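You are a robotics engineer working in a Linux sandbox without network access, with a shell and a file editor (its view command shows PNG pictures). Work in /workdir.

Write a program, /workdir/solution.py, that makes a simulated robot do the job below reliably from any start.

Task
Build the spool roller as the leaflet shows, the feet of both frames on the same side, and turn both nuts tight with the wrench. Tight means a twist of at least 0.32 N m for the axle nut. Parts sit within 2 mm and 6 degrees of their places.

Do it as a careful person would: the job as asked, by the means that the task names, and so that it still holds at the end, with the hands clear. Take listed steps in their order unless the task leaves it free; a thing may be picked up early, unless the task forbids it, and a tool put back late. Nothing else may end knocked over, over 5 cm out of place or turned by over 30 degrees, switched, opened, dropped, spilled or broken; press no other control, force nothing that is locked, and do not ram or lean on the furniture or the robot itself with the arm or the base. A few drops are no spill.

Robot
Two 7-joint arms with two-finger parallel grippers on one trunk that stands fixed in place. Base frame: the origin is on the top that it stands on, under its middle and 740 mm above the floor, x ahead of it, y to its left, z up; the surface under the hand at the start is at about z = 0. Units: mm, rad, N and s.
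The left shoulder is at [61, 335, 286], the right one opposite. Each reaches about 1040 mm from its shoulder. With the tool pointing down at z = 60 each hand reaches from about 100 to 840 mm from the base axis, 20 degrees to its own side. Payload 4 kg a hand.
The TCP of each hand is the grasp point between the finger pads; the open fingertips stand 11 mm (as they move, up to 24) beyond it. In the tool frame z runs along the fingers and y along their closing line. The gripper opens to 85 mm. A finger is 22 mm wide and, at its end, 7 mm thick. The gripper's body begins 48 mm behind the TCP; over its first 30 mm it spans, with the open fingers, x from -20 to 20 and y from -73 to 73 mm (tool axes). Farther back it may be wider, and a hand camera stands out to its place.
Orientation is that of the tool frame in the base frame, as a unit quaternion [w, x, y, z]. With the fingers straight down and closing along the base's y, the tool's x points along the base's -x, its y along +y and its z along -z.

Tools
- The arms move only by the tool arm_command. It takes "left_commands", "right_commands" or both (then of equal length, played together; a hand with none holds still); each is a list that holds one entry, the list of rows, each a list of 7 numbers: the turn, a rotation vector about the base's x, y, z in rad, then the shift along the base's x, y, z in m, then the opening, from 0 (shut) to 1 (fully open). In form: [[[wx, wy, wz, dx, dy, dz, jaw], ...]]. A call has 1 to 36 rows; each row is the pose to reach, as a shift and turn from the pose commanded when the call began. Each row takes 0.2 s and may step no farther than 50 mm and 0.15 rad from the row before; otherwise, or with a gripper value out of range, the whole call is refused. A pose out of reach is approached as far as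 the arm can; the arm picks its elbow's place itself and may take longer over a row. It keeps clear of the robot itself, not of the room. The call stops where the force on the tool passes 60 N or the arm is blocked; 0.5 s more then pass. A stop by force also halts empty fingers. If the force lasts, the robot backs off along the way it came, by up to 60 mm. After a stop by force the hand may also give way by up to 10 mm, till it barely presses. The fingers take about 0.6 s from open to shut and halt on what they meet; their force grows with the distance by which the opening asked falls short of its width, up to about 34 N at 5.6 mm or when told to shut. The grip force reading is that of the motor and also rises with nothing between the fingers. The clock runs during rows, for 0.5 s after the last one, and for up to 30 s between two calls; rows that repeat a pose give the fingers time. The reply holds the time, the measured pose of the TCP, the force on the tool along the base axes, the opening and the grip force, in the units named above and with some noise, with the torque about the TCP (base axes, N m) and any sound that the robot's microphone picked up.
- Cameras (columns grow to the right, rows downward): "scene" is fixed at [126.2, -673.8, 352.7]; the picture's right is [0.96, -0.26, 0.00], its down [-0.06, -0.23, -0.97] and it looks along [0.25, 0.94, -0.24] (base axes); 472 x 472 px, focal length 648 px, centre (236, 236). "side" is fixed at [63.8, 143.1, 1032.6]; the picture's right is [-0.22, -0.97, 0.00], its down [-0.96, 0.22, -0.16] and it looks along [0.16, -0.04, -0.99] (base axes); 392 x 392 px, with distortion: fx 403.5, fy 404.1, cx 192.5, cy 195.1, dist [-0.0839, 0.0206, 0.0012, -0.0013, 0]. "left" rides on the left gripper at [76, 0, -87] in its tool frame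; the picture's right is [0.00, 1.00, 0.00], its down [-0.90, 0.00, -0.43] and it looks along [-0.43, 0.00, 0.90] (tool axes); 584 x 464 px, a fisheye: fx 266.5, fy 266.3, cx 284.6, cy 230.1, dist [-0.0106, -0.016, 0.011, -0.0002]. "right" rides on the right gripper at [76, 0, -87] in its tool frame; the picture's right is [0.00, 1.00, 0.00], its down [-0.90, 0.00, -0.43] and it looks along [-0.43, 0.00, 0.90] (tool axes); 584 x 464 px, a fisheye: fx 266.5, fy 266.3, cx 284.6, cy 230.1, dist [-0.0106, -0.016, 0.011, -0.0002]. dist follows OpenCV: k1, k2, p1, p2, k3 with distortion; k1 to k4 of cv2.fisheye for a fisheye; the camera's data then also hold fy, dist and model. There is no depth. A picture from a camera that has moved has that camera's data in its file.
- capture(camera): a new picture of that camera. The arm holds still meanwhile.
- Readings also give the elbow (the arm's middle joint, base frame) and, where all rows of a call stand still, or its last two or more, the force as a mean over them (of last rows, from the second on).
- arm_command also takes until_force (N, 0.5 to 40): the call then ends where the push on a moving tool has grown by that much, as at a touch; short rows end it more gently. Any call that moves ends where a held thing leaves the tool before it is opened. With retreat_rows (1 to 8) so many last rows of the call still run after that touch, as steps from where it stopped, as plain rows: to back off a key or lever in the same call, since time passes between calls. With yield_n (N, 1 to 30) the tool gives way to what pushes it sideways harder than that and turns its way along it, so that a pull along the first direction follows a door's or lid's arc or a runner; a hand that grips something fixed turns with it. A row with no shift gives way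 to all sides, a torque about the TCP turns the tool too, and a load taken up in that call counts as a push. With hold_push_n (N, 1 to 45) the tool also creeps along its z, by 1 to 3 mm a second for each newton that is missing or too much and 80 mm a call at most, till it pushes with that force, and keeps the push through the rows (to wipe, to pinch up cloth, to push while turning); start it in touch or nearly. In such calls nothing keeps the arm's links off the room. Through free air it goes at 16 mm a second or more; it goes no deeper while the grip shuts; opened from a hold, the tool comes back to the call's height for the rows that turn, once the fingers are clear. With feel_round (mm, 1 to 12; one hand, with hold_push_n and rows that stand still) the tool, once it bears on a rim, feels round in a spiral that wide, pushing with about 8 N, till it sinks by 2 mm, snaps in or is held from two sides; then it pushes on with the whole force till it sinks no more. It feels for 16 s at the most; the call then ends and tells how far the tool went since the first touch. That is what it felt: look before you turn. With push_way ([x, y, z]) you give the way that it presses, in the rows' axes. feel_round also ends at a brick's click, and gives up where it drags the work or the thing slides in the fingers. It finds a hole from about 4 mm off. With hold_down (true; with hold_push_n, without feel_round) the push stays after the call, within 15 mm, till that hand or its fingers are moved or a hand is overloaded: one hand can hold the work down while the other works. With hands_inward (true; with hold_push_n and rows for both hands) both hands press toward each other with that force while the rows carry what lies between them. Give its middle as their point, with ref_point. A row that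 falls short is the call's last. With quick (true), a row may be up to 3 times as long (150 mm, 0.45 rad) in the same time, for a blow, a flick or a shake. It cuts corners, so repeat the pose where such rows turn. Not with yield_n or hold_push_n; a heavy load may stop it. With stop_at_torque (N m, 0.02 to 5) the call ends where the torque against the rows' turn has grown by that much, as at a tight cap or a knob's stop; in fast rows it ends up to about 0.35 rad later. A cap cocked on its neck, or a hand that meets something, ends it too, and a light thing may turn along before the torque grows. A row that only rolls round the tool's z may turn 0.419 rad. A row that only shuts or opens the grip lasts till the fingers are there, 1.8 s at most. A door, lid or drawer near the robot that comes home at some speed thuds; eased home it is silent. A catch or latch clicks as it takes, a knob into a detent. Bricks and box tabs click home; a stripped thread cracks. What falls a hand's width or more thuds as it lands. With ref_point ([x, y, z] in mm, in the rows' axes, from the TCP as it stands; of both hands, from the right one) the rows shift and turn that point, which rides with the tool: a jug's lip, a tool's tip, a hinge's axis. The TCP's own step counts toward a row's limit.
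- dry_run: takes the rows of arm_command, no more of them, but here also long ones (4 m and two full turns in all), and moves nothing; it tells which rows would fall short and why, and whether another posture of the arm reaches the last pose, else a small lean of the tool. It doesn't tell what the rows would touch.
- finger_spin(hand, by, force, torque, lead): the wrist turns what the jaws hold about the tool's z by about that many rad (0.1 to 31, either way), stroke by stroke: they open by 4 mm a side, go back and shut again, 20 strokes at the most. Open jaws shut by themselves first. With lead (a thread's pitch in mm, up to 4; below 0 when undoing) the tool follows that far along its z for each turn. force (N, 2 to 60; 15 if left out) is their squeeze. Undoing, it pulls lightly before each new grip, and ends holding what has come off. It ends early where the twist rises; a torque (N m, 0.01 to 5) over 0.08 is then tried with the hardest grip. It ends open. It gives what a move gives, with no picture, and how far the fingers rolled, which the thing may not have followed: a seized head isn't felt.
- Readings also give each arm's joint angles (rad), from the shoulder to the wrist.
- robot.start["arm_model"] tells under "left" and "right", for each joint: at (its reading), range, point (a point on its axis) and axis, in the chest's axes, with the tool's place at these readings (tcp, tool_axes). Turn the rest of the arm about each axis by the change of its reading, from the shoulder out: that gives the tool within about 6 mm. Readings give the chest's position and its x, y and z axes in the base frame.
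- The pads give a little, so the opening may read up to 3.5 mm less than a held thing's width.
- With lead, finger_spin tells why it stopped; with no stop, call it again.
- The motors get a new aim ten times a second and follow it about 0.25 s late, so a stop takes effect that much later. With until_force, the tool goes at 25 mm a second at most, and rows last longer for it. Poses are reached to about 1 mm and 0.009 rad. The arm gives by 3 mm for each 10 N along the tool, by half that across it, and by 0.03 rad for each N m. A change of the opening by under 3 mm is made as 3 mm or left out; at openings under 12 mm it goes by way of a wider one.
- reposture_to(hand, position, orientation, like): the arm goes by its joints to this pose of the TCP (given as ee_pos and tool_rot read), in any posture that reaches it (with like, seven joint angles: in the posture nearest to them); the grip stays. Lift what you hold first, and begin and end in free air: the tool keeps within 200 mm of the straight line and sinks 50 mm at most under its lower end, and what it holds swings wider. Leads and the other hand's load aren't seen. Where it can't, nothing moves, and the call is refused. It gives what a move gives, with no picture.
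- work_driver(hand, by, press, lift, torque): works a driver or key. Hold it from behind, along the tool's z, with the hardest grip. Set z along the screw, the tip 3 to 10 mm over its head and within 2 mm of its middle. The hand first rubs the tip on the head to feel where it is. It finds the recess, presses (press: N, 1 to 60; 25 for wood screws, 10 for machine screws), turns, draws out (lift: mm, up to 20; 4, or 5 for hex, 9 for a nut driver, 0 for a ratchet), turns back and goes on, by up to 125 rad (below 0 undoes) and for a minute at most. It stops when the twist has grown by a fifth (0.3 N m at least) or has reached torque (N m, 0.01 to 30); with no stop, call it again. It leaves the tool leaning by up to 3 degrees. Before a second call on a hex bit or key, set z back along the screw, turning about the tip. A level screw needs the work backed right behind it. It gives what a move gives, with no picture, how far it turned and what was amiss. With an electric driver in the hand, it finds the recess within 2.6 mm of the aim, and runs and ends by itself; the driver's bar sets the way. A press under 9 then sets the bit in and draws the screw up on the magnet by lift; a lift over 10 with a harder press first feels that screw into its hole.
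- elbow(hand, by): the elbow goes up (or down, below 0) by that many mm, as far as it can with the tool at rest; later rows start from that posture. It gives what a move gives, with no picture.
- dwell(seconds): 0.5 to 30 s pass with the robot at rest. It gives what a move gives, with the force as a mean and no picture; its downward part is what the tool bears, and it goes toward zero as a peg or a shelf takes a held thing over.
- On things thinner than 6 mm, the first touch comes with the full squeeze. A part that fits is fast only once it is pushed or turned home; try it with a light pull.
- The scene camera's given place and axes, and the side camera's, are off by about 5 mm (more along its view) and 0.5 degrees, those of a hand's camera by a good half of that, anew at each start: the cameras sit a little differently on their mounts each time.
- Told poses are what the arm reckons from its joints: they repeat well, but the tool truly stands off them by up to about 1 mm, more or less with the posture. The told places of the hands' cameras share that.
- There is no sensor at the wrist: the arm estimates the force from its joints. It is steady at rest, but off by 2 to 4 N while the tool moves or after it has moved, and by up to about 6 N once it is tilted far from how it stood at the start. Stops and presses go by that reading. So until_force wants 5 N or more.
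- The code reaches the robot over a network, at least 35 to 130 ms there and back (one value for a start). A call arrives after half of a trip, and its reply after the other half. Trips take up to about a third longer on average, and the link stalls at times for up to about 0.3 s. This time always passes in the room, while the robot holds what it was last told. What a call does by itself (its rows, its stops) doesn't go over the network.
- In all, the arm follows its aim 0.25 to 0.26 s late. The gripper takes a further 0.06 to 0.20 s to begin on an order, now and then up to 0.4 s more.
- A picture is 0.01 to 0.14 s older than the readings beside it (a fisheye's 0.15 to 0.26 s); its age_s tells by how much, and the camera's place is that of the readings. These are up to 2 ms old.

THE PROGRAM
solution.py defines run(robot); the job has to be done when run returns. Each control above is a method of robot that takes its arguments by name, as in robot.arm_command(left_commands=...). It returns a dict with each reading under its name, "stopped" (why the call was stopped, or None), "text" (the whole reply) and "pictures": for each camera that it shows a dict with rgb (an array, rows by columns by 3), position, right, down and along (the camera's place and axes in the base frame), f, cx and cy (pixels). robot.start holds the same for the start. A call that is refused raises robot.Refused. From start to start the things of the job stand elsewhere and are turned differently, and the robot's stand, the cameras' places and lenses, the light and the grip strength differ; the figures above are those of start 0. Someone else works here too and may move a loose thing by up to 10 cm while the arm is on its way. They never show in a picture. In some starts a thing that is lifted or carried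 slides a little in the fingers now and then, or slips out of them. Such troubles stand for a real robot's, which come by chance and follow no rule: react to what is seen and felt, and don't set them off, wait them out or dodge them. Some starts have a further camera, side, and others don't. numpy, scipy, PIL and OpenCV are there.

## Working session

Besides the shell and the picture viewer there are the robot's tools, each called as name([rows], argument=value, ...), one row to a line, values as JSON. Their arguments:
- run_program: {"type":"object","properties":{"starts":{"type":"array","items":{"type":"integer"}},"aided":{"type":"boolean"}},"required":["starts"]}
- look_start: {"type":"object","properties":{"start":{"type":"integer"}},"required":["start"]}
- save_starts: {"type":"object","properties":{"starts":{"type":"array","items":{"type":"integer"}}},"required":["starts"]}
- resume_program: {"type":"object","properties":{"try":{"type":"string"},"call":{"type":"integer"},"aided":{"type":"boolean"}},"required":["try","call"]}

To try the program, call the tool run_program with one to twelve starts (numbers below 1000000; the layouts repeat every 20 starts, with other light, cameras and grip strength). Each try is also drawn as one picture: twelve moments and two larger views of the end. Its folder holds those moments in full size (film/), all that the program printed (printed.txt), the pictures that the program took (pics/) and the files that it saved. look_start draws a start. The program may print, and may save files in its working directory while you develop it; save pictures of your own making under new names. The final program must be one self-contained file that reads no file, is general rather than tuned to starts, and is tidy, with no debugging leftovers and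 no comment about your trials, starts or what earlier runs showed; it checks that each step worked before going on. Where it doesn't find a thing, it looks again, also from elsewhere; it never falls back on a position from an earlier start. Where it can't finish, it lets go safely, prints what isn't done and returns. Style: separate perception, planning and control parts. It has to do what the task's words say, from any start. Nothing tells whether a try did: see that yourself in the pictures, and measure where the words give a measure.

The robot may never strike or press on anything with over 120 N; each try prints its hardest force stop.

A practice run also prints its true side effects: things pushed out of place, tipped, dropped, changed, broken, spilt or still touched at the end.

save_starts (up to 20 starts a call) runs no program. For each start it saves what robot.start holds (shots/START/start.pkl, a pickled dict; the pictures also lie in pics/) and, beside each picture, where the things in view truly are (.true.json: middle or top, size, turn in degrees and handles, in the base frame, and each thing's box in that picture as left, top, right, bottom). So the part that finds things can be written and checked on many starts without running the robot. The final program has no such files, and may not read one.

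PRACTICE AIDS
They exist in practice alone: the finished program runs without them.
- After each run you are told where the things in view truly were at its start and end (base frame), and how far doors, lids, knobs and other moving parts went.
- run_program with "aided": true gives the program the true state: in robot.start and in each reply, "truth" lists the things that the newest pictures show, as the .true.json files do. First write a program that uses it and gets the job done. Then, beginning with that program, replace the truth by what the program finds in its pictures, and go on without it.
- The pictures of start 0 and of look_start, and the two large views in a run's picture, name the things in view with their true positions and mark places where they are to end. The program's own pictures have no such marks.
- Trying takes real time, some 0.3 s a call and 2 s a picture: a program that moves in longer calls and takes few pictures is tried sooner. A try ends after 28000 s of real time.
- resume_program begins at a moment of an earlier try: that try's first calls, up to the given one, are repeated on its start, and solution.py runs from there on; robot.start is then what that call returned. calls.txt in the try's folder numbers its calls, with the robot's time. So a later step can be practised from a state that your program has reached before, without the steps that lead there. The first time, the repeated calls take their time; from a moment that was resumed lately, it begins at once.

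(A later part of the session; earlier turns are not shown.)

run_program(starts=[152,153,154,155,156,157,158,159,160,161,162,163], aided=true)

```text
start 152: the program ran to its end; ended at 1228 s after 686 calls; force stops 0; side effects: sr spanner is still touched; picture: runs/012_start152/film.png
truly, at the start (base frame, mm): axle spacer middle [254.0, 352.0, 18.0], turned 12.0 degrees; axle spacer middle [225.0, 161.0, 18.0], turned -148.0 degrees; skate bearing middle [290.0, 328.0, 23.0], turned -90.0 degrees; skate bearing middle [290.0, 278.0, 23.0], turned -90.0 degrees; flanged roller middle [379.0, 281.0, 48.0], turned -73.0 degrees; axle spacer middle [201.0, 242.0, 18.0], turned -19.0 degrees; axle spacer middle [248.0, 82.0, 18.0], turned 41.0 degrees; skate bearing middle [290.0, 228.0, 23.0], turned -90.0 degrees; skate bearing middle [290.0, 178.0, 23.0], turned -90.0 degrees; flanged roller middle [403.0, 59.0, 48.0], turned -175.0 degrees; side frame middle [371.0, -140.0, 28.0], turned -90.0 degrees; axle nut middle [305.0, -90.0, 25.0], turned -90.0 degrees; axle nut middle [305.0, -145.0, 25.0], turned -90.0 degrees; roller leaflet middle [541.0, 9.0, 133.0], turned -89.0 degrees; axle frame middle [296.0, 60.0, 70.0], turned -90.0 degrees; roller kit board middle [305.0, 60.0, 13.0], turned -90.0 degrees
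truly, at the end (base frame, mm): axle spacer middle [310.0, 120.0, 104.0], turned 0.0 degrees; skate bearing middle [311.0, 20.0, 97.0], turned -104.0 degrees; skate bearing middle [310.0, 120.0, 97.0], turned -104.0 degrees; flanged roller middle [310.0, 20.0, 66.0], turned -87.0 degrees; skate bearing middle [308.0, 19.0, 34.0], turned -120.0 degrees; skate bearing middle [307.0, 119.0, 34.0], turned -105.0 degrees; flanged roller middle [308.0, 120.0, 65.0], turned -175.0 degrees; side frame middle [302.0, 70.0, 112.0], turned -90.0 degrees; axle nut middle [311.0, 120.0, 120.0], turned 74.0 degrees; axle nut middle [312.0, 20.0, 121.0], turned 112.0 degrees; spanner middle [240.0, -30.0, 118.0], turned 32.0 degrees; axle frame middle [300.0, 69.0, 71.0], turned -89.0 degrees; roller kit board middle [307.0, 69.0, 13.0], turned -90.0 degrees; roller leaflet middle [541.0, 9.0, 133.0], turned -89.0 degrees; teal t-shirt middle [292.0, -433.0, 44.0], its own corners (two of the hem, then the upper outer ends) [[301.0, -527.0, 3.0], [273.0, -423.0, 2.0], [421.0, -514.0, 12.0], [233.0, -502.0, 1.0]], the middle of its top edge [325.0, -323.0, 5.0], 12% lying open
found14 |rspac h0.8 |rspac [the fingers missed the spacer] |rspac h1.2 |rbear h91.7 f-1.0 |rbear h92.0 f-0.9 |rroll h-0.5 f-0.9 |rroll/8 h-0.5 f-0.9 |rbear h26.0 f-0.9 |rbear/8 h30.1 f-1.0 |rspac/8 PROBEa1.3 h3.1 f-1.1 |rspac HAND1.7 h0.1 |rside h0.3 |rnut n6.0 spin34 n4.0 spin24 n1.1 spin10S n0.1 |rnut n6.5 spin37 n3.1 spin20S n0.0 |lspan flat0.22@1.12 TIGHT0.66@0.24 flat0.53@1.12 flat0.31@1.12 flat0.35@1.12 ABORT t=1228 wall=7501

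start 153: the program ran to its end; ended at 1012 s after 467 calls; force stops 0; side effects: none; picture: runs/012_start153/film.png
truly, at the start (base frame, mm): axle spacer middle [275.0, 240.0, 18.0], turned 150.0 degrees; axle spacer middle [155.0, 63.0, 18.0], turned 168.0 degrees; skate bearing middle [240.0, 228.0, 23.0], turned -90.0 degrees; skate bearing middle [240.0, 178.0, 23.0], turned -90.0 degrees; flanged roller middle [338.0, -1.0, 48.0], turned -18.0 degrees; axle spacer middle [201.0, 36.0, 18.0], turned -101.0 degrees; axle spacer middle [219.0, -186.0, 18.0], turned 96.0 degrees; skate bearing middle [240.0, 128.0, 23.0], turned -90.0 degrees; skate bearing middle [240.0, 78.0, 23.0], turned -90.0 degrees; flanged roller middle [343.0, -66.0, 48.0], turned 120.0 degrees; side frame middle [321.0, -240.0, 28.0], turned -90.0 degrees; axle nut middle [255.0, -190.0, 25.0], turned -90.0 degrees; axle nut middle [255.0, -245.0, 25.0], turned -90.0 degrees; roller leaflet middle [536.0, -119.0, 133.0], turned -90.0 degrees; spanner middle [187.0, -235.0, 28.0], turned -90.0 degrees; axle frame middle [246.0, -40.0, 70.0], turned -90.0 degrees
truly, at the end (base frame, mm): skate bearing middle [255.0, -90.0, 96.0], turned -119.0 degrees; skate bearing middle [254.0, 10.0, 96.0], turned -105.0 degrees; flanged roller middle [255.0, -90.0, 65.0], turned -17.0 degrees; skate bearing middle [255.0, -90.0, 33.0], turned -105.0 degrees; skate bearing middle [254.0, 10.0, 33.0], turned -105.0 degrees; flanged roller middle [254.0, 10.0, 65.0], turned 121.0 degrees; side frame middle [246.0, -40.0, 111.0], turned -90.0 degrees; axle nut middle [254.0, 10.0, 120.0], turned 170.0 degrees; axle nut middle [255.0, -90.0, 120.0], turned -3.0 degrees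; axle frame middle [246.0, -40.0, 70.0], turned -90.0 degrees; roller kit board middle [255.0, -40.0, 13.0], turned -90.0 degrees; roller leaflet middle [536.0, -119.0, 133.0], turned -90.0 degrees; spanner middle [185.0, -249.0, 28.0], turned -89.0 degrees
found14 |rspac h0.9 |rspac h0.4 |rbear h92.6 f-0.1 |rbear HAND2.1 h91.6 f-0.1 |rroll h-0.7 f0.1 |rroll h0.1 f-0.1 |rbear h24.5 f0.2 |rbear h21.8 f0.0 |rspac/-8 h1.2 |rspac h0.7 |rside h1.3 |lnut n7.0 spin39 n3.3 spin21S0.48 n0.9 |lnut n5.6 spin32 n3.8 spin23S0.55 n0.4 |lspan [the spanner slipped out of the fingers] [found no way to take the spanner] [found no way to take the spanner] [found no way to take the spanner] [found no way to take the spanner] [found no way to take the spanner] ABORT t=1012 wall=4388

start 154: the program ran to its end; ended at 1226 s after 656 calls; force stops 0; side effects: none; picture: runs/012_start154/film.png
truly, at the start (base frame, mm): axle spacer middle [410.0, 208.0, 18.0], turned -167.0 degrees; axle spacer middle [244.0, -106.0, 18.0], turned -4.0 degrees; skate bearing middle [290.0, 178.0, 23.0], turned -90.0 degrees; skate bearing middle [290.0, 128.0, 23.0], turned -90.0 degrees; flanged roller middle [399.0, -1.0, 48.0], turned 169.0 degrees; axle spacer middle [226.0, -40.0, 18.0], turned 87.0 degrees; axle spacer middle [210.0, -149.0, 18.0], turned -105.0 degrees; skate bearing middle [290.0, 78.0, 23.0], turned -90.0 degrees; skate bearing middle [290.0, 28.0, 23.0], turned -90.0 degrees; flanged roller middle [385.0, 153.0, 48.0], turned -38.0 degrees; side frame middle [371.0, -290.0, 28.0], turned -90.0 degrees; axle nut middle [305.0, -240.0, 25.0], turned -90.0 degrees; axle nut middle [305.0, -295.0, 25.0], turned -90.0 degrees; roller leaflet middle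 [568.0, 5.0, 133.0], turned -89.0 degrees; axle frame middle [296.0, -90.0, 70.0], turned -90.0 degrees; roller kit board middle [305.0, -90.0, 13.0], turned -90.0 degrees
truly, at the end (base frame, mm): axle spacer middle [301.0, -138.0, 104.0], turned 178.0 degrees; axle spacer middle [305.0, -38.0, 26.0], turned -17.0 degrees; skate bearing middle [301.0, -138.0, 96.0], turned -123.0 degrees; skate bearing middle [305.0, -38.0, 96.0], turned -107.0 degrees; flanged roller middle [305.0, -38.0, 65.0], turned 152.0 degrees; axle spacer middle [305.0, -39.0, 104.0], turned -124.0 degrees; skate bearing middle [301.0, -138.0, 33.0], turned -107.0 degrees; skate bearing middle [305.0, -38.0, 33.0], turned -107.0 degrees; flanged roller middle [301.0, -139.0, 65.0], turned -3.0 degrees; side frame middle [294.0, -88.0, 111.0], turned -92.0 degrees; axle nut middle [305.0, -38.0, 120.0], turned 58.0 degrees; axle nut middle [301.0, -138.0, 120.0], turned -17.0 degrees
found14 |rspac h0.1 |rspac h-0.8 |rbear h88.4 f-0.7 |rbear h91.7 f-0.7 |rroll h-0.4 f-0.8 |rroll [the roller slipped out of the fingers] h- h- h- |rroll*/-8 |rroll*/-42 |rroll h-0.2 f-0.7 |rbear h29.2 f-0.5 |rbear h25.1 f-0.7 |rspac/-8 h-0.0 |rspac PROBEa1.3 h2.7 f-1.1 |rside h0.0 |lnut n6.5 spin37 n3.1 spin20S n0.2 |lnut HAND2.8 n5.1 spin30 n2.8 spin18S n0.1 |lspan flat0.08@1.12 TIGHT0.66@0.60 flat0.24@1.12 TIGHT1.07@0.52 [the spanner slipped out of the fingers] The spool roller is built and both nuts are tight. t=1226 wall=5810

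start 155: the program ran to its end; ended at 1106 s after 483 calls; force stops 0; side effects: none; picture: runs/012_start155/film.png
truly, at the start (base frame, mm): axle spacer middle [259.0, 1.0, 18.0], turned 60.0 degrees; axle spacer middle [500.0, -159.0, 6.0], turned 0.0 degrees; skate bearing middle [272.0, -60.0, 23.0], turned 0.0 degrees; skate bearing middle [322.0, -60.0, 23.0], turned 0.0 degrees; flanged roller middle [511.0, 23.0, 48.0], turned -107.0 degrees; axle spacer middle [519.0, -101.0, 18.0], turned 50.0 degrees; axle spacer middle [615.0, -117.0, 18.0], turned 165.0 degrees; skate bearing middle [372.0, -60.0, 23.0], turned 0.0 degrees; skate bearing middle [422.0, -60.0, 23.0], turned 0.0 degrees; flanged roller middle [418.0, 27.0, 48.0], turned 128.0 degrees; side frame middle [740.0, 21.0, 28.0], turned 0.0 degrees; axle nut middle [690.0, -45.0, 25.0], turned 0.0 degrees; axle nut middle [745.0, -45.0, 25.0], turned 0.0 degrees; roller leaflet middle [440.0, 208.0, 133.0], turned -5.0 degrees; axle frame middle [540.0, -54.0, 70.0], turned 0.0 degrees; roller kit board middle [540.0, -45.0, 13.0], turned 0.0 degrees
truly, at the end (base frame, mm): axle spacer middle [491.0, -44.0, 104.0], turned 25.0 degrees; axle spacer middle [590.0, -45.0, 104.0], turned 31.0 degrees; skate bearing middle [591.0, -45.0, 96.0], turned -30.0 degrees; skate bearing middle [491.0, -45.0, 96.0], turned -16.0 degrees; flanged roller middle [491.0, -45.0, 65.0], turned -121.0 degrees; axle spacer middle [491.0, -45.0, 26.0], turned 60.0 degrees; axle spacer middle [591.0, -45.0, 26.0], turned 165.0 degrees; skate bearing middle [591.0, -45.0, 33.0], turned -1.0 degrees; skate bearing middle [491.0, -45.0, 33.0], turned -15.0 degrees; flanged roller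 middle [591.0, -45.0, 65.0], turned 114.0 degrees; side frame middle [540.0, -54.0, 111.0], turned 0.0 degrees; axle nut middle [491.0, -45.0, 120.0], turned -147.0 degrees; axle nut middle [591.0, -45.0, 120.0], turned -139.0 degrees; axle frame middle [541.0, -54.0, 70.0], turned 0.0 degrees; roller kit board middle [540.0, -45.0, 13.0], turned 0.0 degrees; spanner middle [735.0, -113.0, 28.0], turned 0.0 degrees
found14 |rspac h0.9 |rspac* [the spacer slipped out of the fingers] |rspac h-0.0 |rbear h90.8 f-0.3 |rbear h84.2 f-0.4 |rroll HAND4.3 h0.2 f-0.2 |rroll h-0.8 f-0.3 |rbear h26.0 f-0.2 |rbear h27.9 f-0.2 |rspac h0.3 |rspac h0.2 |rside/24 h0.5 |rnut*/8 |rnut n6.8 spin38 n3.6 spin22 n0.8 spin8S n0.8 |rnut*/16 |rnut n6.9 spin39 n4.5 spin26 n1.0 spin9S n0.7 [found no way to take the spanner] [found no way to take the spanner] [found no way to take the spanner] [found no way to take the spanner] [found no way to take the spanner] ABORT t=1106 wall=4960

start 156: the program ran to its end; ended at 445 s after 275 calls; force stops 0; side effects: none; picture: runs/012_start156/film.png
truly, at the start (base frame, mm): axle spacer middle [181.0, -37.0, 18.0], turned -156.0 degrees; axle spacer middle [177.0, -78.0, 18.0], turned 117.0 degrees; skate bearing middle [240.0, 228.0, 23.0], turned -90.0 degrees; skate bearing middle [240.0, 178.0, 23.0], turned -90.0 degrees; flanged roller middle [308.0, -70.0, 48.0], turned -170.0 degrees; axle spacer middle [120.0, 230.0, 4.0], turned -111.0 degrees; axle spacer middle [181.0, -129.0, 18.0], turned -127.0 degrees; skate bearing middle [240.0, 128.0, 23.0], turned -90.0 degrees; skate bearing middle [240.0, 78.0, 23.0], turned -90.0 degrees; flanged roller middle [356.0, 100.0, 48.0], turned 165.0 degrees; side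 frame middle [321.0, -240.0, 28.0], turned -90.0 degrees; axle nut middle [255.0, -190.0, 25.0], turned -90.0 degrees; axle nut middle [255.0, -245.0, 25.0], turned -90.0 degrees; roller leaflet middle [512.0, -2.0, 133.0], turned -86.0 degrees; axle frame middle [246.0, -40.0, 70.0], turned -90.0 degrees; roller kit board middle [255.0, -40.0, 13.0], turned -90.0 degrees
truly, at the end (base frame, mm): axle spacer middle [255.0, 10.0, 26.0], turned 180.0 degrees; axle spacer middle [239.0, -94.0, 26.0], turned 113.0 degrees; skate bearing middle [254.0, -90.0, 96.0], turned -119.0 degrees; skate bearing middle [255.0, 10.0, 96.0], turned -105.0 degrees; flanged roller middle [255.0, 10.0, 65.0], turned -138.0 degrees; axle spacer middle [120.0, 230.0, 4.0], turned -111.0 degrees; axle spacer middle [254.0, -91.0, 26.0], turned -165.0 degrees; skate bearing middle [254.0, -91.0, 33.0], turned -105.0 degrees; skate bearing middle [255.0, 10.0, 33.0], turned -120.0 degrees; flanged roller middle [254.0, -91.0, 65.0], turned 151.0 degrees; side frame middle [321.0, -240.0, 28.0], turned -90.0 degrees; axle nut middle [255.0, -190.0, 25.0], turned -90.0 degrees; axle nut middle [255.0, -245.0, 25.0], turned -90.0 degrees; axle frame middle [246.0, -40.0, 70.0], turned -90.0 degrees; roller kit board middle [255.0, -40.0, 13.0], turned -90.0 degrees; roller leaflet middle [512.0, -2.0, 133.0], turned -86.0 degrees
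found14 |rspac h0.8 |rspac [the spacer slipped out of the fingers] h- h- h- |rspac/-8 h0.6 |rbear h90.1 f0.0 |rbear h91.1 f-0.1 |rroll h-0.7 f-0.1 |rroll h0.8 f-0.3 |rbear h23.0 f-0.1 |rbear h29.7 f-0.2 [the right arm fell short of its pose] [the right arm fell short of its pose] [the right arm fell short of its pose] [the right arm fell short of its pose] [the right arm fell short of its pose] ABORT t=445 wall=1068

start 157: the program ran to its end; ended at 269 s after 158 calls; force stops 0; side effects: sr base is still touched; sr bearing4 is still touched; picture: runs/012_start157/film.png
truly, at the start (base frame, mm): axle spacer middle [230.0, 280.0, 18.0], turned -90.0 degrees; axle spacer middle [206.0, 115.0, 18.0], turned 168.0 degrees; skate bearing middle [290.0, 278.0, 23.0], turned -90.0 degrees; skate bearing middle [290.0, 228.0, 23.0], turned -90.0 degrees; flanged roller middle [402.0, 108.0, 48.0], turned 37.0 degrees; axle spacer middle [200.0, -34.0, 18.0], turned 39.0 degrees; axle spacer middle [247.0, 29.0, 18.0], turned -17.0 degrees; skate bearing middle [290.0, 178.0, 23.0], turned -90.0 degrees; skate bearing middle [290.0, 128.0, 23.0], turned -90.0 degrees; flanged roller middle [368.0, -77.0, 48.0], turned -3.0 degrees; side frame middle [371.0, -190.0, 28.0], turned -90.0 degrees; axle nut middle [305.0, -140.0, 25.0], turned -90.0 degrees; axle nut middle [305.0, -195.0, 25.0], turned -90.0 degrees; roller leaflet middle [550.0, 84.0, 133.0], turned -93.0 degrees; axle frame middle [296.0, 10.0, 70.0], turned -90.0 degrees; roller kit board middle [305.0, 10.0, 13.0], turned -90.0 degrees
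truly, at the end (base frame, mm): axle spacer middle [230.0, 280.0, 18.0], turned -90.0 degrees; axle spacer middle [439.0, 100.0, 26.0], turned -58.0 degrees; skate bearing middle [290.0, 278.0, 23.0], turned -90.0 degrees; skate bearing middle [290.0, 228.0, 23.0], turned -90.0 degrees; flanged roller middle [402.0, 108.0, 48.0], turned 37.0 degrees; axle spacer middle [200.0, -34.0, 18.0], turned 39.0 degrees; axle spacer middle [370.0, 27.0, 26.0], turned 124.0 degrees; skate bearing middle [290.0, 178.0, 23.0], turned -90.0 degrees; skate bearing middle [369.0, 28.0, 93.0], turned 30.0 degrees; flanged roller middle [368.0, -77.0, 48.0], turned -3.0 degrees; side frame middle [371.0, -190.0, 28.0], turned -90.0 degrees; axle nut middle [305.0, -140.0, 25.0], turned -90.0 degrees; axle nut middle [305.0, -195.0, 25.0], turned -90.0 degrees; axle frame middle [410.0, 58.0, 70.0], turned 47.0 degrees; roller kit board middle [305.0, 10.0, 13.0], turned -90.0 degrees; roller leaflet middle [568.0, 81.0, 133.0], turned -95.0 degrees
found14 |rspac h0.8 |rspac PROBEa1.3 h2.9 f-0.9 |rbear [the bearing does not go on the axle] Not done: the bearing does not go on the axle. While withdrawing: something is in the way of the bearing. While withdrawing: something is in the way of the bearing. While withdrawing: something is in the way of the bearing. t=269 wall=934

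start 158: the program ran to its end; ended at 1209 s after 644 calls; force stops 0; side effects: none; picture: runs/012_start158/film.png
truly, at the start (base frame, mm): axle spacer middle [238.0, 170.0, 18.0], turned -47.0 degrees; axle spacer middle [259.0, 320.0, 4.0], turned 173.0 degrees; skate bearing middle [290.0, 278.0, 23.0], turned -90.0 degrees; skate bearing middle [290.0, 228.0, 23.0], turned -90.0 degrees; flanged roller middle [341.0, 190.0, 48.0], turned -125.0 degrees; axle spacer middle [234.0, 124.0, 18.0], turned -158.0 degrees; axle spacer middle [256.0, 206.0, 18.0], turned 90.0 degrees; skate bearing middle [290.0, 178.0, 23.0], turned -90.0 degrees; skate bearing middle [290.0, 128.0, 23.0], turned -90.0 degrees; flanged roller middle [401.0, 49.0, 48.0], turned -122.0 degrees; side frame middle [371.0, -190.0, 28.0], turned -90.0 degrees; axle nut middle [305.0, -140.0, 25.0], turned -90.0 degrees; axle nut middle [305.0, -195.0, 25.0], turned -90.0 degrees; roller leaflet middle [583.0, -6.0, 133.0], turned -86.0 degrees; axle frame middle [296.0, 10.0, 70.0], turned -90.0 degrees; roller kit board middle [305.0, 10.0, 13.0], turned -90.0 degrees
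truly, at the end (base frame, mm): axle spacer middle [299.0, -28.0, 104.0], turned 138.0 degrees; skate bearing middle [300.0, -28.0, 96.0], turned -127.0 degrees; skate bearing middle [311.0, 72.0, 96.0], turned -112.0 degrees; flanged roller middle [299.0, -28.0, 65.0], turned -147.0 degrees; skate bearing middle [299.0, -28.0, 33.0], turned -126.0 degrees; skate bearing middle [311.0, 72.0, 33.0], turned -83.0 degrees; flanged roller middle [311.0, 72.0, 65.0], turned -129.0 degrees; side frame middle [296.0, 23.0, 111.0], turned -97.0 degrees; axle nut middle [311.0, 72.0, 120.0], turned 52.0 degrees; axle nut middle [299.0, -28.0, 120.0], turned 38.0 degrees
found14 |rspac h0.2 |rspac h0.4 |rbear h92.3 f-0.5 |rbear h90.6 f-0.5 |rroll h-1.3 f-0.5 |rroll h-0.7 f-0.7 |rbear h29.0 f-0.5 |rbear h28.0 f-0.4 |rspac h7.9 f-1.0 |rspac HAND1.7 h- h7.3 f-0.8 |rside h-0.3 |rnut n6.6 spin37 n4.0 spin24 n0.5 spin7S n0.3 |rnut n6.6 spin37 n3.7 spin23 n1.0 spin9S n0.4 |lspan TIGHT0.61@0.84 flat0.31@1.12 flat0.60@1.12 TIGHT1.24@0.44 The spool roller is built and both nuts are tight. t=1209 wall=6294

start 159: the program ran to its end; ended at 503 s after 299 calls; force stops 0; side effects: sr spacer4 is still touched; picture: runs/012_start159/film.png
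truly, at the start (base frame, mm): axle spacer middle [185.0, 249.0, 4.0], turned 171.0 degrees; axle spacer middle [259.0, 134.0, 18.0], turned 87.0 degrees; skate bearing middle [290.0, 278.0, 23.0], turned -90.0 degrees; skate bearing middle [290.0, 228.0, 23.0], turned -90.0 degrees; flanged roller middle [411.0, 93.0, 48.0], turned 0.0 degrees; axle spacer middle [206.0, -6.0, 18.0], turned 40.0 degrees; axle spacer middle [190.0, 99.0, 6.0], turned -90.0 degrees; skate bearing middle [290.0, 178.0, 23.0], turned -90.0 degrees; skate bearing middle [290.0, 128.0, 23.0], turned -90.0 degrees; flanged roller middle [408.0, 191.0, 48.0], turned 175.0 degrees; side frame middle [371.0, -190.0, 28.0], turned -90.0 degrees; axle nut middle [305.0, -140.0, 25.0], turned -90.0 degrees; axle nut middle [305.0, -195.0, 25.0], turned -90.0 degrees; axle frame middle [296.0, 10.0, 70.0], turned -90.0 degrees; roller leaflet middle [554.0, 7.0, 133.0], turned -89.0 degrees; roller kit board middle [305.0, 10.0, 13.0], turned -90.0 degrees
truly, at the end (base frame, mm): axle spacer middle [306.0, 59.0, 104.0], turned 156.0 degrees; axle spacer middle [305.0, -40.0, 26.0], turned 90.0 degrees; skate bearing middle [304.0, -40.0, 96.0], turned -106.0 degrees; skate bearing middle [306.0, 60.0, 96.0], turned -106.0 degrees; flanged roller middle [305.0, 60.0, 65.0], turned 0.0 degrees; axle spacer middle [305.0, 60.0, 26.0], turned 60.0 degrees; axle spacer middle [359.0, 102.0, 162.0], turned 115.0 degrees; skate bearing middle [304.0, -40.0, 33.0], turned -105.0 degrees; skate bearing middle [305.0, 60.0, 33.0], turned -90.0 degrees; flanged roller middle [305.0, -40.0, 65.0], turned 174.0 degrees; side frame middle [371.0, -190.0, 28.0], turned -90.0 degrees; axle nut middle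 [305.0, -140.0, 25.0], turned -90.0 degrees; axle nut middle [305.0, -195.0, 25.0], turned -90.0 degrees; axle frame middle [296.0, 10.0, 70.0], turned -91.0 degrees; roller kit board middle [305.0, 10.0, 13.0], turned -90.0 degrees; roller leaflet middle [554.0, 7.0, 133.0], turned -89.0 degrees
found14 |rspac h0.6 |rspac h0.9 |rbear h88.1 f-1.2 |rbear h84.8 f-0.9 |rroll HAND1.6 h-1.2 f-1.1 |rroll h-1.0 f-0.8 |rbear h28.8 f-1.2 |rbear h22.3 f-1.3 |rspac* [the fingers missed the spacer] |rspac h-0.5 |rspac* [the fingers missed the spacer] |rspac* [the right arm fell short of its pose] Not done: the right arm fell short of its pose. While withdrawing: the right arm fell short of its pose. While withdrawing: the right arm fell short of its pose. While withdrawing: the right arm fell short of its pose. t=503 wall=1142

start 160: the program ran to its end; ended at 1280 s after 715 calls; force stops 0; side effects: sr spanner is still touched; picture: runs/012_start160/film.png
truly, at the start (base frame, mm): axle spacer middle [191.0, 289.0, 6.0], turned 90.0 degrees; axle spacer middle [209.0, 186.0, 18.0], turned 121.0 degrees; skate bearing middle [290.0, 378.0, 23.0], turned -90.0 degrees; skate bearing middle [290.0, 328.0, 23.0], turned -90.0 degrees; flanged roller middle [346.0, 262.0, 48.0], turned -43.0 degrees; axle spacer middle [190.0, 319.0, 6.0], turned 89.0 degrees; axle spacer middle [240.0, 161.0, 18.0], turned 140.0 degrees; skate bearing middle [290.0, 278.0, 23.0], turned -90.0 degrees; skate bearing middle [290.0, 228.0, 23.0], turned -90.0 degrees; flanged roller middle [353.0, 96.0, 48.0], turned -175.0 degrees; side frame middle [371.0, -90.0, 28.0], turned -90.0 degrees; axle nut middle [305.0, -40.0, 25.0], turned -90.0 degrees; axle nut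 middle [305.0, -95.0, 25.0], turned -90.0 degrees; axle frame middle [296.0, 110.0, 70.0], turned -90.0 degrees; roller leaflet middle [558.0, 167.0, 133.0], turned -84.0 degrees; roller kit board middle [305.0, 110.0, 13.0], turned -90.0 degrees
truly, at the end (base frame, mm): axle spacer middle [311.0, 71.0, 106.0], turned 150.0 degrees; axle spacer middle [306.0, 70.0, 28.0], turned 126.0 degrees; skate bearing middle [311.0, 71.0, 99.0], turned -120.0 degrees; skate bearing middle [310.0, 170.0, 97.0], turned -105.0 degrees; flanged roller middle [309.0, 70.0, 67.0], turned -60.0 degrees; axle spacer middle [311.0, 170.0, 105.0], turned -165.0 degrees; axle spacer middle [306.0, 170.0, 27.0], turned 165.0 degrees; skate bearing middle [307.0, 69.0, 36.0], turned -90.0 degrees; skate bearing middle [306.0, 170.0, 34.0], turned -75.0 degrees; flanged roller middle [309.0, 170.0, 66.0], turned 169.0 degrees; side frame middle [303.0, 121.0, 113.0], turned -90.0 degrees; axle nut middle [312.0, 171.0, 121.0], turned 67.0 degrees; axle nut middle [312.0, 71.0, 122.0], turned 117.0 degrees; spanner middle [240.0, 22.0, 118.0], turned 32.0 degrees; axle frame middle [300.0, 120.0, 72.0], turned -90.0 degrees; roller kit board middle [305.0, 119.0, 13.0], turned -90.0 degrees
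found14 |rspac HAND2.1 h0.0 |rspac h-0.1 |rbear h88.2 f-0.7 |rbear h90.3 f-0.8 |rroll h-0.5 f-1.0 |rroll h-1.3 f-0.9 |rbear/8 h28.4 f-0.9 |rbear/16 h27.6 f-1.0 [found no way to take the spacer] |rspac* |rspac* |rspac PROBEa1.3 h6.6 f-1.5 [found no way to take the spacer] [found no way to take the spacer] [found no way to take the spacer] [found no way to take the spacer] |rspac* |rspac* |rspac h- h0.6 |rside h0.3 |rnut n5.8 spin33 n2.8 spin18S n-0.1 |rnut HAND1.5 n6.0 spin34 n2.9 spin18S n-0.1 |rspan flat0.26@1.12 TIGHT0.60@0.36 flat0.16@1.12 flat0.24@1.12 flat0.20@1.12 ABORT t=1280 wall=7505

start 161: the program ran to its end; ended at 770 s after 385 calls; force stops 0; side effects: none; picture: runs/012_start161/film.png
truly, at the start (base frame, mm): axle spacer middle [139.0, 53.0, 6.0], turned 89.0 degrees; axle spacer middle [238.0, 359.0, 4.0], turned -46.0 degrees; skate bearing middle [240.0, 278.0, 23.0], turned -90.0 degrees; skate bearing middle [240.0, 228.0, 23.0], turned -90.0 degrees; flanged roller middle [298.0, 284.0, 48.0], turned -46.0 degrees; axle spacer middle [192.0, -42.0, 18.0], turned 154.0 degrees; axle spacer middle [174.0, -11.0, 18.0], turned -19.0 degrees; skate bearing middle [240.0, 178.0, 23.0], turned -90.0 degrees; skate bearing middle [240.0, 128.0, 23.0], turned -90.0 degrees; flanged roller middle [337.0, -64.0, 48.0], turned -14.0 degrees; side frame middle [321.0, -190.0, 28.0], turned -90.0 degrees; axle nut middle [255.0, -140.0, 25.0], turned -90.0 degrees; axle nut middle [255.0, -195.0, 25.0], turned -90.0 degrees; roller leaflet middle [504.0, -71.0, 133.0], turned -92.0 degrees; axle frame middle [246.0, 10.0, 70.0], turned -90.0 degrees; spanner middle [187.0, -185.0, 28.0], turned -90.0 degrees
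truly, at the end (base frame, mm): axle spacer middle [304.0, 121.0, 20.0], turned 89.0 degrees; axle spacer middle [238.0, 359.0, 4.0], turned -46.0 degrees; skate bearing middle [240.0, 278.0, 23.0], turned -90.0 degrees; skate bearing middle [240.0, 228.0, 23.0], turned -90.0 degrees; flanged roller middle [298.0, 284.0, 48.0], turned -46.0 degrees; axle spacer middle [256.0, 60.0, 26.0], turned 115.0 degrees; axle spacer middle [193.0, 85.0, 18.0], turned -19.0 degrees; skate bearing middle [240.0, 178.0, 23.0], turned -90.0 degrees; skate bearing middle [240.0, 128.0, 23.0], turned -90.0 degrees; flanged roller middle [337.0, -64.0, 48.0], turned -14.0 degrees; side frame middle [321.0, -190.0, 28.0], turned -90.0 degrees; axle nut middle [255.0, -140.0, 25.0], turned -90.0 degrees; axle nut middle [255.0, -195.0, 25.0], turned -90.0 degrees; axle frame middle [246.0, 10.0, 70.0], turned -90.0 degrees; roller kit board middle [255.0, 10.0, 13.0], turned -90.0 degrees; roller leaflet middle [504.0, -71.0, 133.0], turned -92.0 degrees
found14 |rspac [the fingers missed the spacer] |rspac h0.2 |rspac* |rspac* |rspac* |rspac* |rspac* [the spacer could not be stood up] |rspac* |rspac* |rspac* |rspac* |rspac* [the spacer could not be stood up] |rspac* |rspac* |rspac* |rspac* |rspac* [the spacer could not be stood up] |rspac* |rspac* |rspac* |rspac* |rspac* [the spacer could not be stood up] |rspac* |rspac* |rspac* |rspac* |rspac* [the spacer could not be stood up] ABORT t=770 wall=1284

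start 162: the program ran to its end; ended at 1369 s after 791 calls; force stops 0; side effects: sr spanner is still touched; picture: runs/012_start162/film.png
truly, at the start (base frame, mm): axle spacer middle [237.0, -15.0, 18.0], turned 179.0 degrees; axle spacer middle [188.0, -18.0, 4.0], turned 135.0 degrees; skate bearing middle [290.0, 178.0, 23.0], turned -90.0 degrees; skate bearing middle [290.0, 128.0, 23.0], turned -90.0 degrees; flanged roller middle [383.0, -106.0, 48.0], turned 142.0 degrees; axle spacer middle [250.0, -167.0, 18.0], turned 110.0 degrees; axle spacer middle [356.0, 215.0, 6.0], turned 0.0 degrees; skate bearing middle [290.0, 78.0, 23.0], turned -90.0 degrees; skate bearing middle [290.0, 28.0, 23.0], turned -90.0 degrees; flanged roller middle [392.0, 89.0, 48.0], turned -61.0 degrees; side frame middle [371.0, -290.0, 28.0], turned -90.0 degrees; axle nut middle [305.0, -240.0, 25.0], turned -90.0 degrees; axle nut middle [305.0, -295.0, 25.0], turned -90.0 degrees; roller leaflet middle [549.0, -185.0, 133.0], turned -95.0 degrees; axle frame middle [296.0, -90.0, 70.0], turned -90.0 degrees; roller kit board middle [305.0, -90.0, 13.0], turned -90.0 degrees
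truly, at the end (base frame, mm): skate bearing middle [305.0, -141.0, 96.0], turned -120.0 degrees; skate bearing middle [305.0, -41.0, 96.0], turned -105.0 degrees; flanged roller middle [305.0, -41.0, 65.0], turned 142.0 degrees; axle spacer middle [305.0, -41.0, 104.0], turned 135.0 degrees; skate bearing middle [305.0, -141.0, 33.0], turned -106.0 degrees; skate bearing middle [305.0, -41.0, 33.0], turned -105.0 degrees; flanged roller middle [305.0, -141.0, 65.0], turned -76.0 degrees; side frame middle [296.0, -91.0, 111.0], turned -90.0 degrees; axle nut middle [305.0, -41.0, 120.0], turned 125.0 degrees; axle nut middle [305.0, -141.0, 120.0], turned 16.0 degrees; spanner middle [373.0, -115.0, 114.0], turned -158.0 degrees; axle frame middle [296.0, -91.0, 70.0], turned -90.0 degrees; roller kit board middle [305.0, -91.0, 13.0], turned -90.0 degrees; roller leaflet middle [549.0, -185.0, 133.0], turned -95.0 degrees
found14 |rspac h1.3 |rspac h-0.1 |rbear h91.8 f-0.3 |rbear h87.8 f-0.2 |rroll h0.5 f-0.2 |rroll h0.3 f-0.1 |rbear h28.0 f-0.1 |rbear h28.1 f-0.2 |lspac h-0.5 |lspac* |lspac HAND1.6 h4.4 f-0.3 |lside/8 HAND1.5 h3.3 f-0.1 |lnut HAND3.7 [the nut did not meet the axle] n- |lnut HAND3.4 n6.7 spin38 n3.8 spin23S0.34 n0.7 |lnut n5.0 spin29 n3.6 spin22S0.35 n0.8 |lspan TIGHT0.83@0.72 flat0.17@1.12 flat0.20@1.12 flat0.30@1.12 flat0.20@1.12 flat0.15@1.12 flat0.19@1.12 ABORT t=1369 wall=7511

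start 163: the program ran to its end; ended at 1395 s after 882 calls; force stops 0; side effects: sr spanner is still touched; picture: runs/012_start163/film.png
truly, at the start (base frame, mm): axle spacer middle [343.0, 367.0, 4.0], turned 148.0 degrees; axle spacer middle [158.0, 142.0, 18.0], turned -43.0 degrees; skate bearing middle [240.0, 328.0, 23.0], turned -90.0 degrees; skate bearing middle [240.0, 278.0, 23.0], turned -90.0 degrees; flanged roller middle [352.0, 95.0, 48.0], turned 59.0 degrees; axle spacer middle [152.0, -54.0, 18.0], turned -70.0 degrees; axle spacer middle [151.0, 57.0, 18.0], turned 41.0 degrees; skate bearing middle [240.0, 228.0, 23.0], turned -90.0 degrees; skate bearing middle [240.0, 178.0, 23.0], turned -90.0 degrees; flanged roller middle [401.0, 183.0, 17.0], turned 91.0 degrees; side frame middle [321.0, -140.0, 28.0], turned -90.0 degrees; axle nut middle [255.0, -90.0, 25.0], turned -90.0 degrees; axle nut middle [255.0, -145.0, 25.0], turned -90.0 degrees; roller leaflet middle [539.0, 123.0, 133.0], turned -88.0 degrees; axle frame middle [246.0, 60.0, 70.0], turned -90.0 degrees; roller kit board middle [255.0, 60.0, 13.0], turned -90.0 degrees
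truly, at the end (base frame, mm): axle spacer middle [255.0, 5.0, 26.0], turned -54.0 degrees; skate bearing middle [255.0, 5.0, 96.0], turned -106.0 degrees; skate bearing middle [257.0, 105.0, 96.0], turned -105.0 degrees; flanged roller middle [256.0, 105.0, 65.0], turned 60.0 degrees; axle spacer middle [257.0, 105.0, 104.0], turned -83.0 degrees; axle spacer middle [256.0, 105.0, 26.0], turned 47.0 degrees; skate bearing middle [255.0, 5.0, 34.0], turned -106.0 degrees; skate bearing middle [256.0, 105.0, 34.0], turned -90.0 degrees; flanged roller middle [255.0, 5.0, 65.0], turned 28.0 degrees; side frame middle [247.0, 55.0, 112.0], turned -91.0 degrees; axle nut middle [257.0, 105.0, 120.0], turned 71.0 degrees; axle nut middle [256.0, 5.0, 120.0], turned 139.0 degrees; spanner middle [258.0, 182.0, 119.0], turned -92.0 degrees; axle frame middle [247.0, 55.0, 70.0], turned -91.0 degrees; roller kit board middle [255.0, 55.0, 13.0], turned -90.0 degrees; roller leaflet middle [539.0, 123.0, 133.0], turned -88.0 degrees
found14 |rspac h-0.0 |rspac h0.5 |rbear h90.6 f-1.0 |rbear h84.5 f-0.9 |rroll HAND2.1 h-0.7 f-1.2 |rroll*/48 |rroll h-0.3 f-1.2 |rbear h23.8 f-1.2 |rbear h29.5 f-1.2 |rspac PROBEa1.3 h7.5 f-1.5 |rspac/16 HAND1.7 h7.1 f-1.8 |rside h0.5 |rnut n6.1 spin35 n2.7 spin18S n-0.2 |lnut n7.1 spin40 n3.6 spin22S n1.0 |lspan flat0.20@1.12 flat0.13@1.12 flat0.08@1.12 flat0.13@1.12 flat0.25@1.12 flat0.20@1.12 flat0.10@1.12 flat0.42@1.12 [the nut did not get tight] |lspan flat0.31@1.12 TIGHT0.68@0.24 ABORT t=1395 wall=6095
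```

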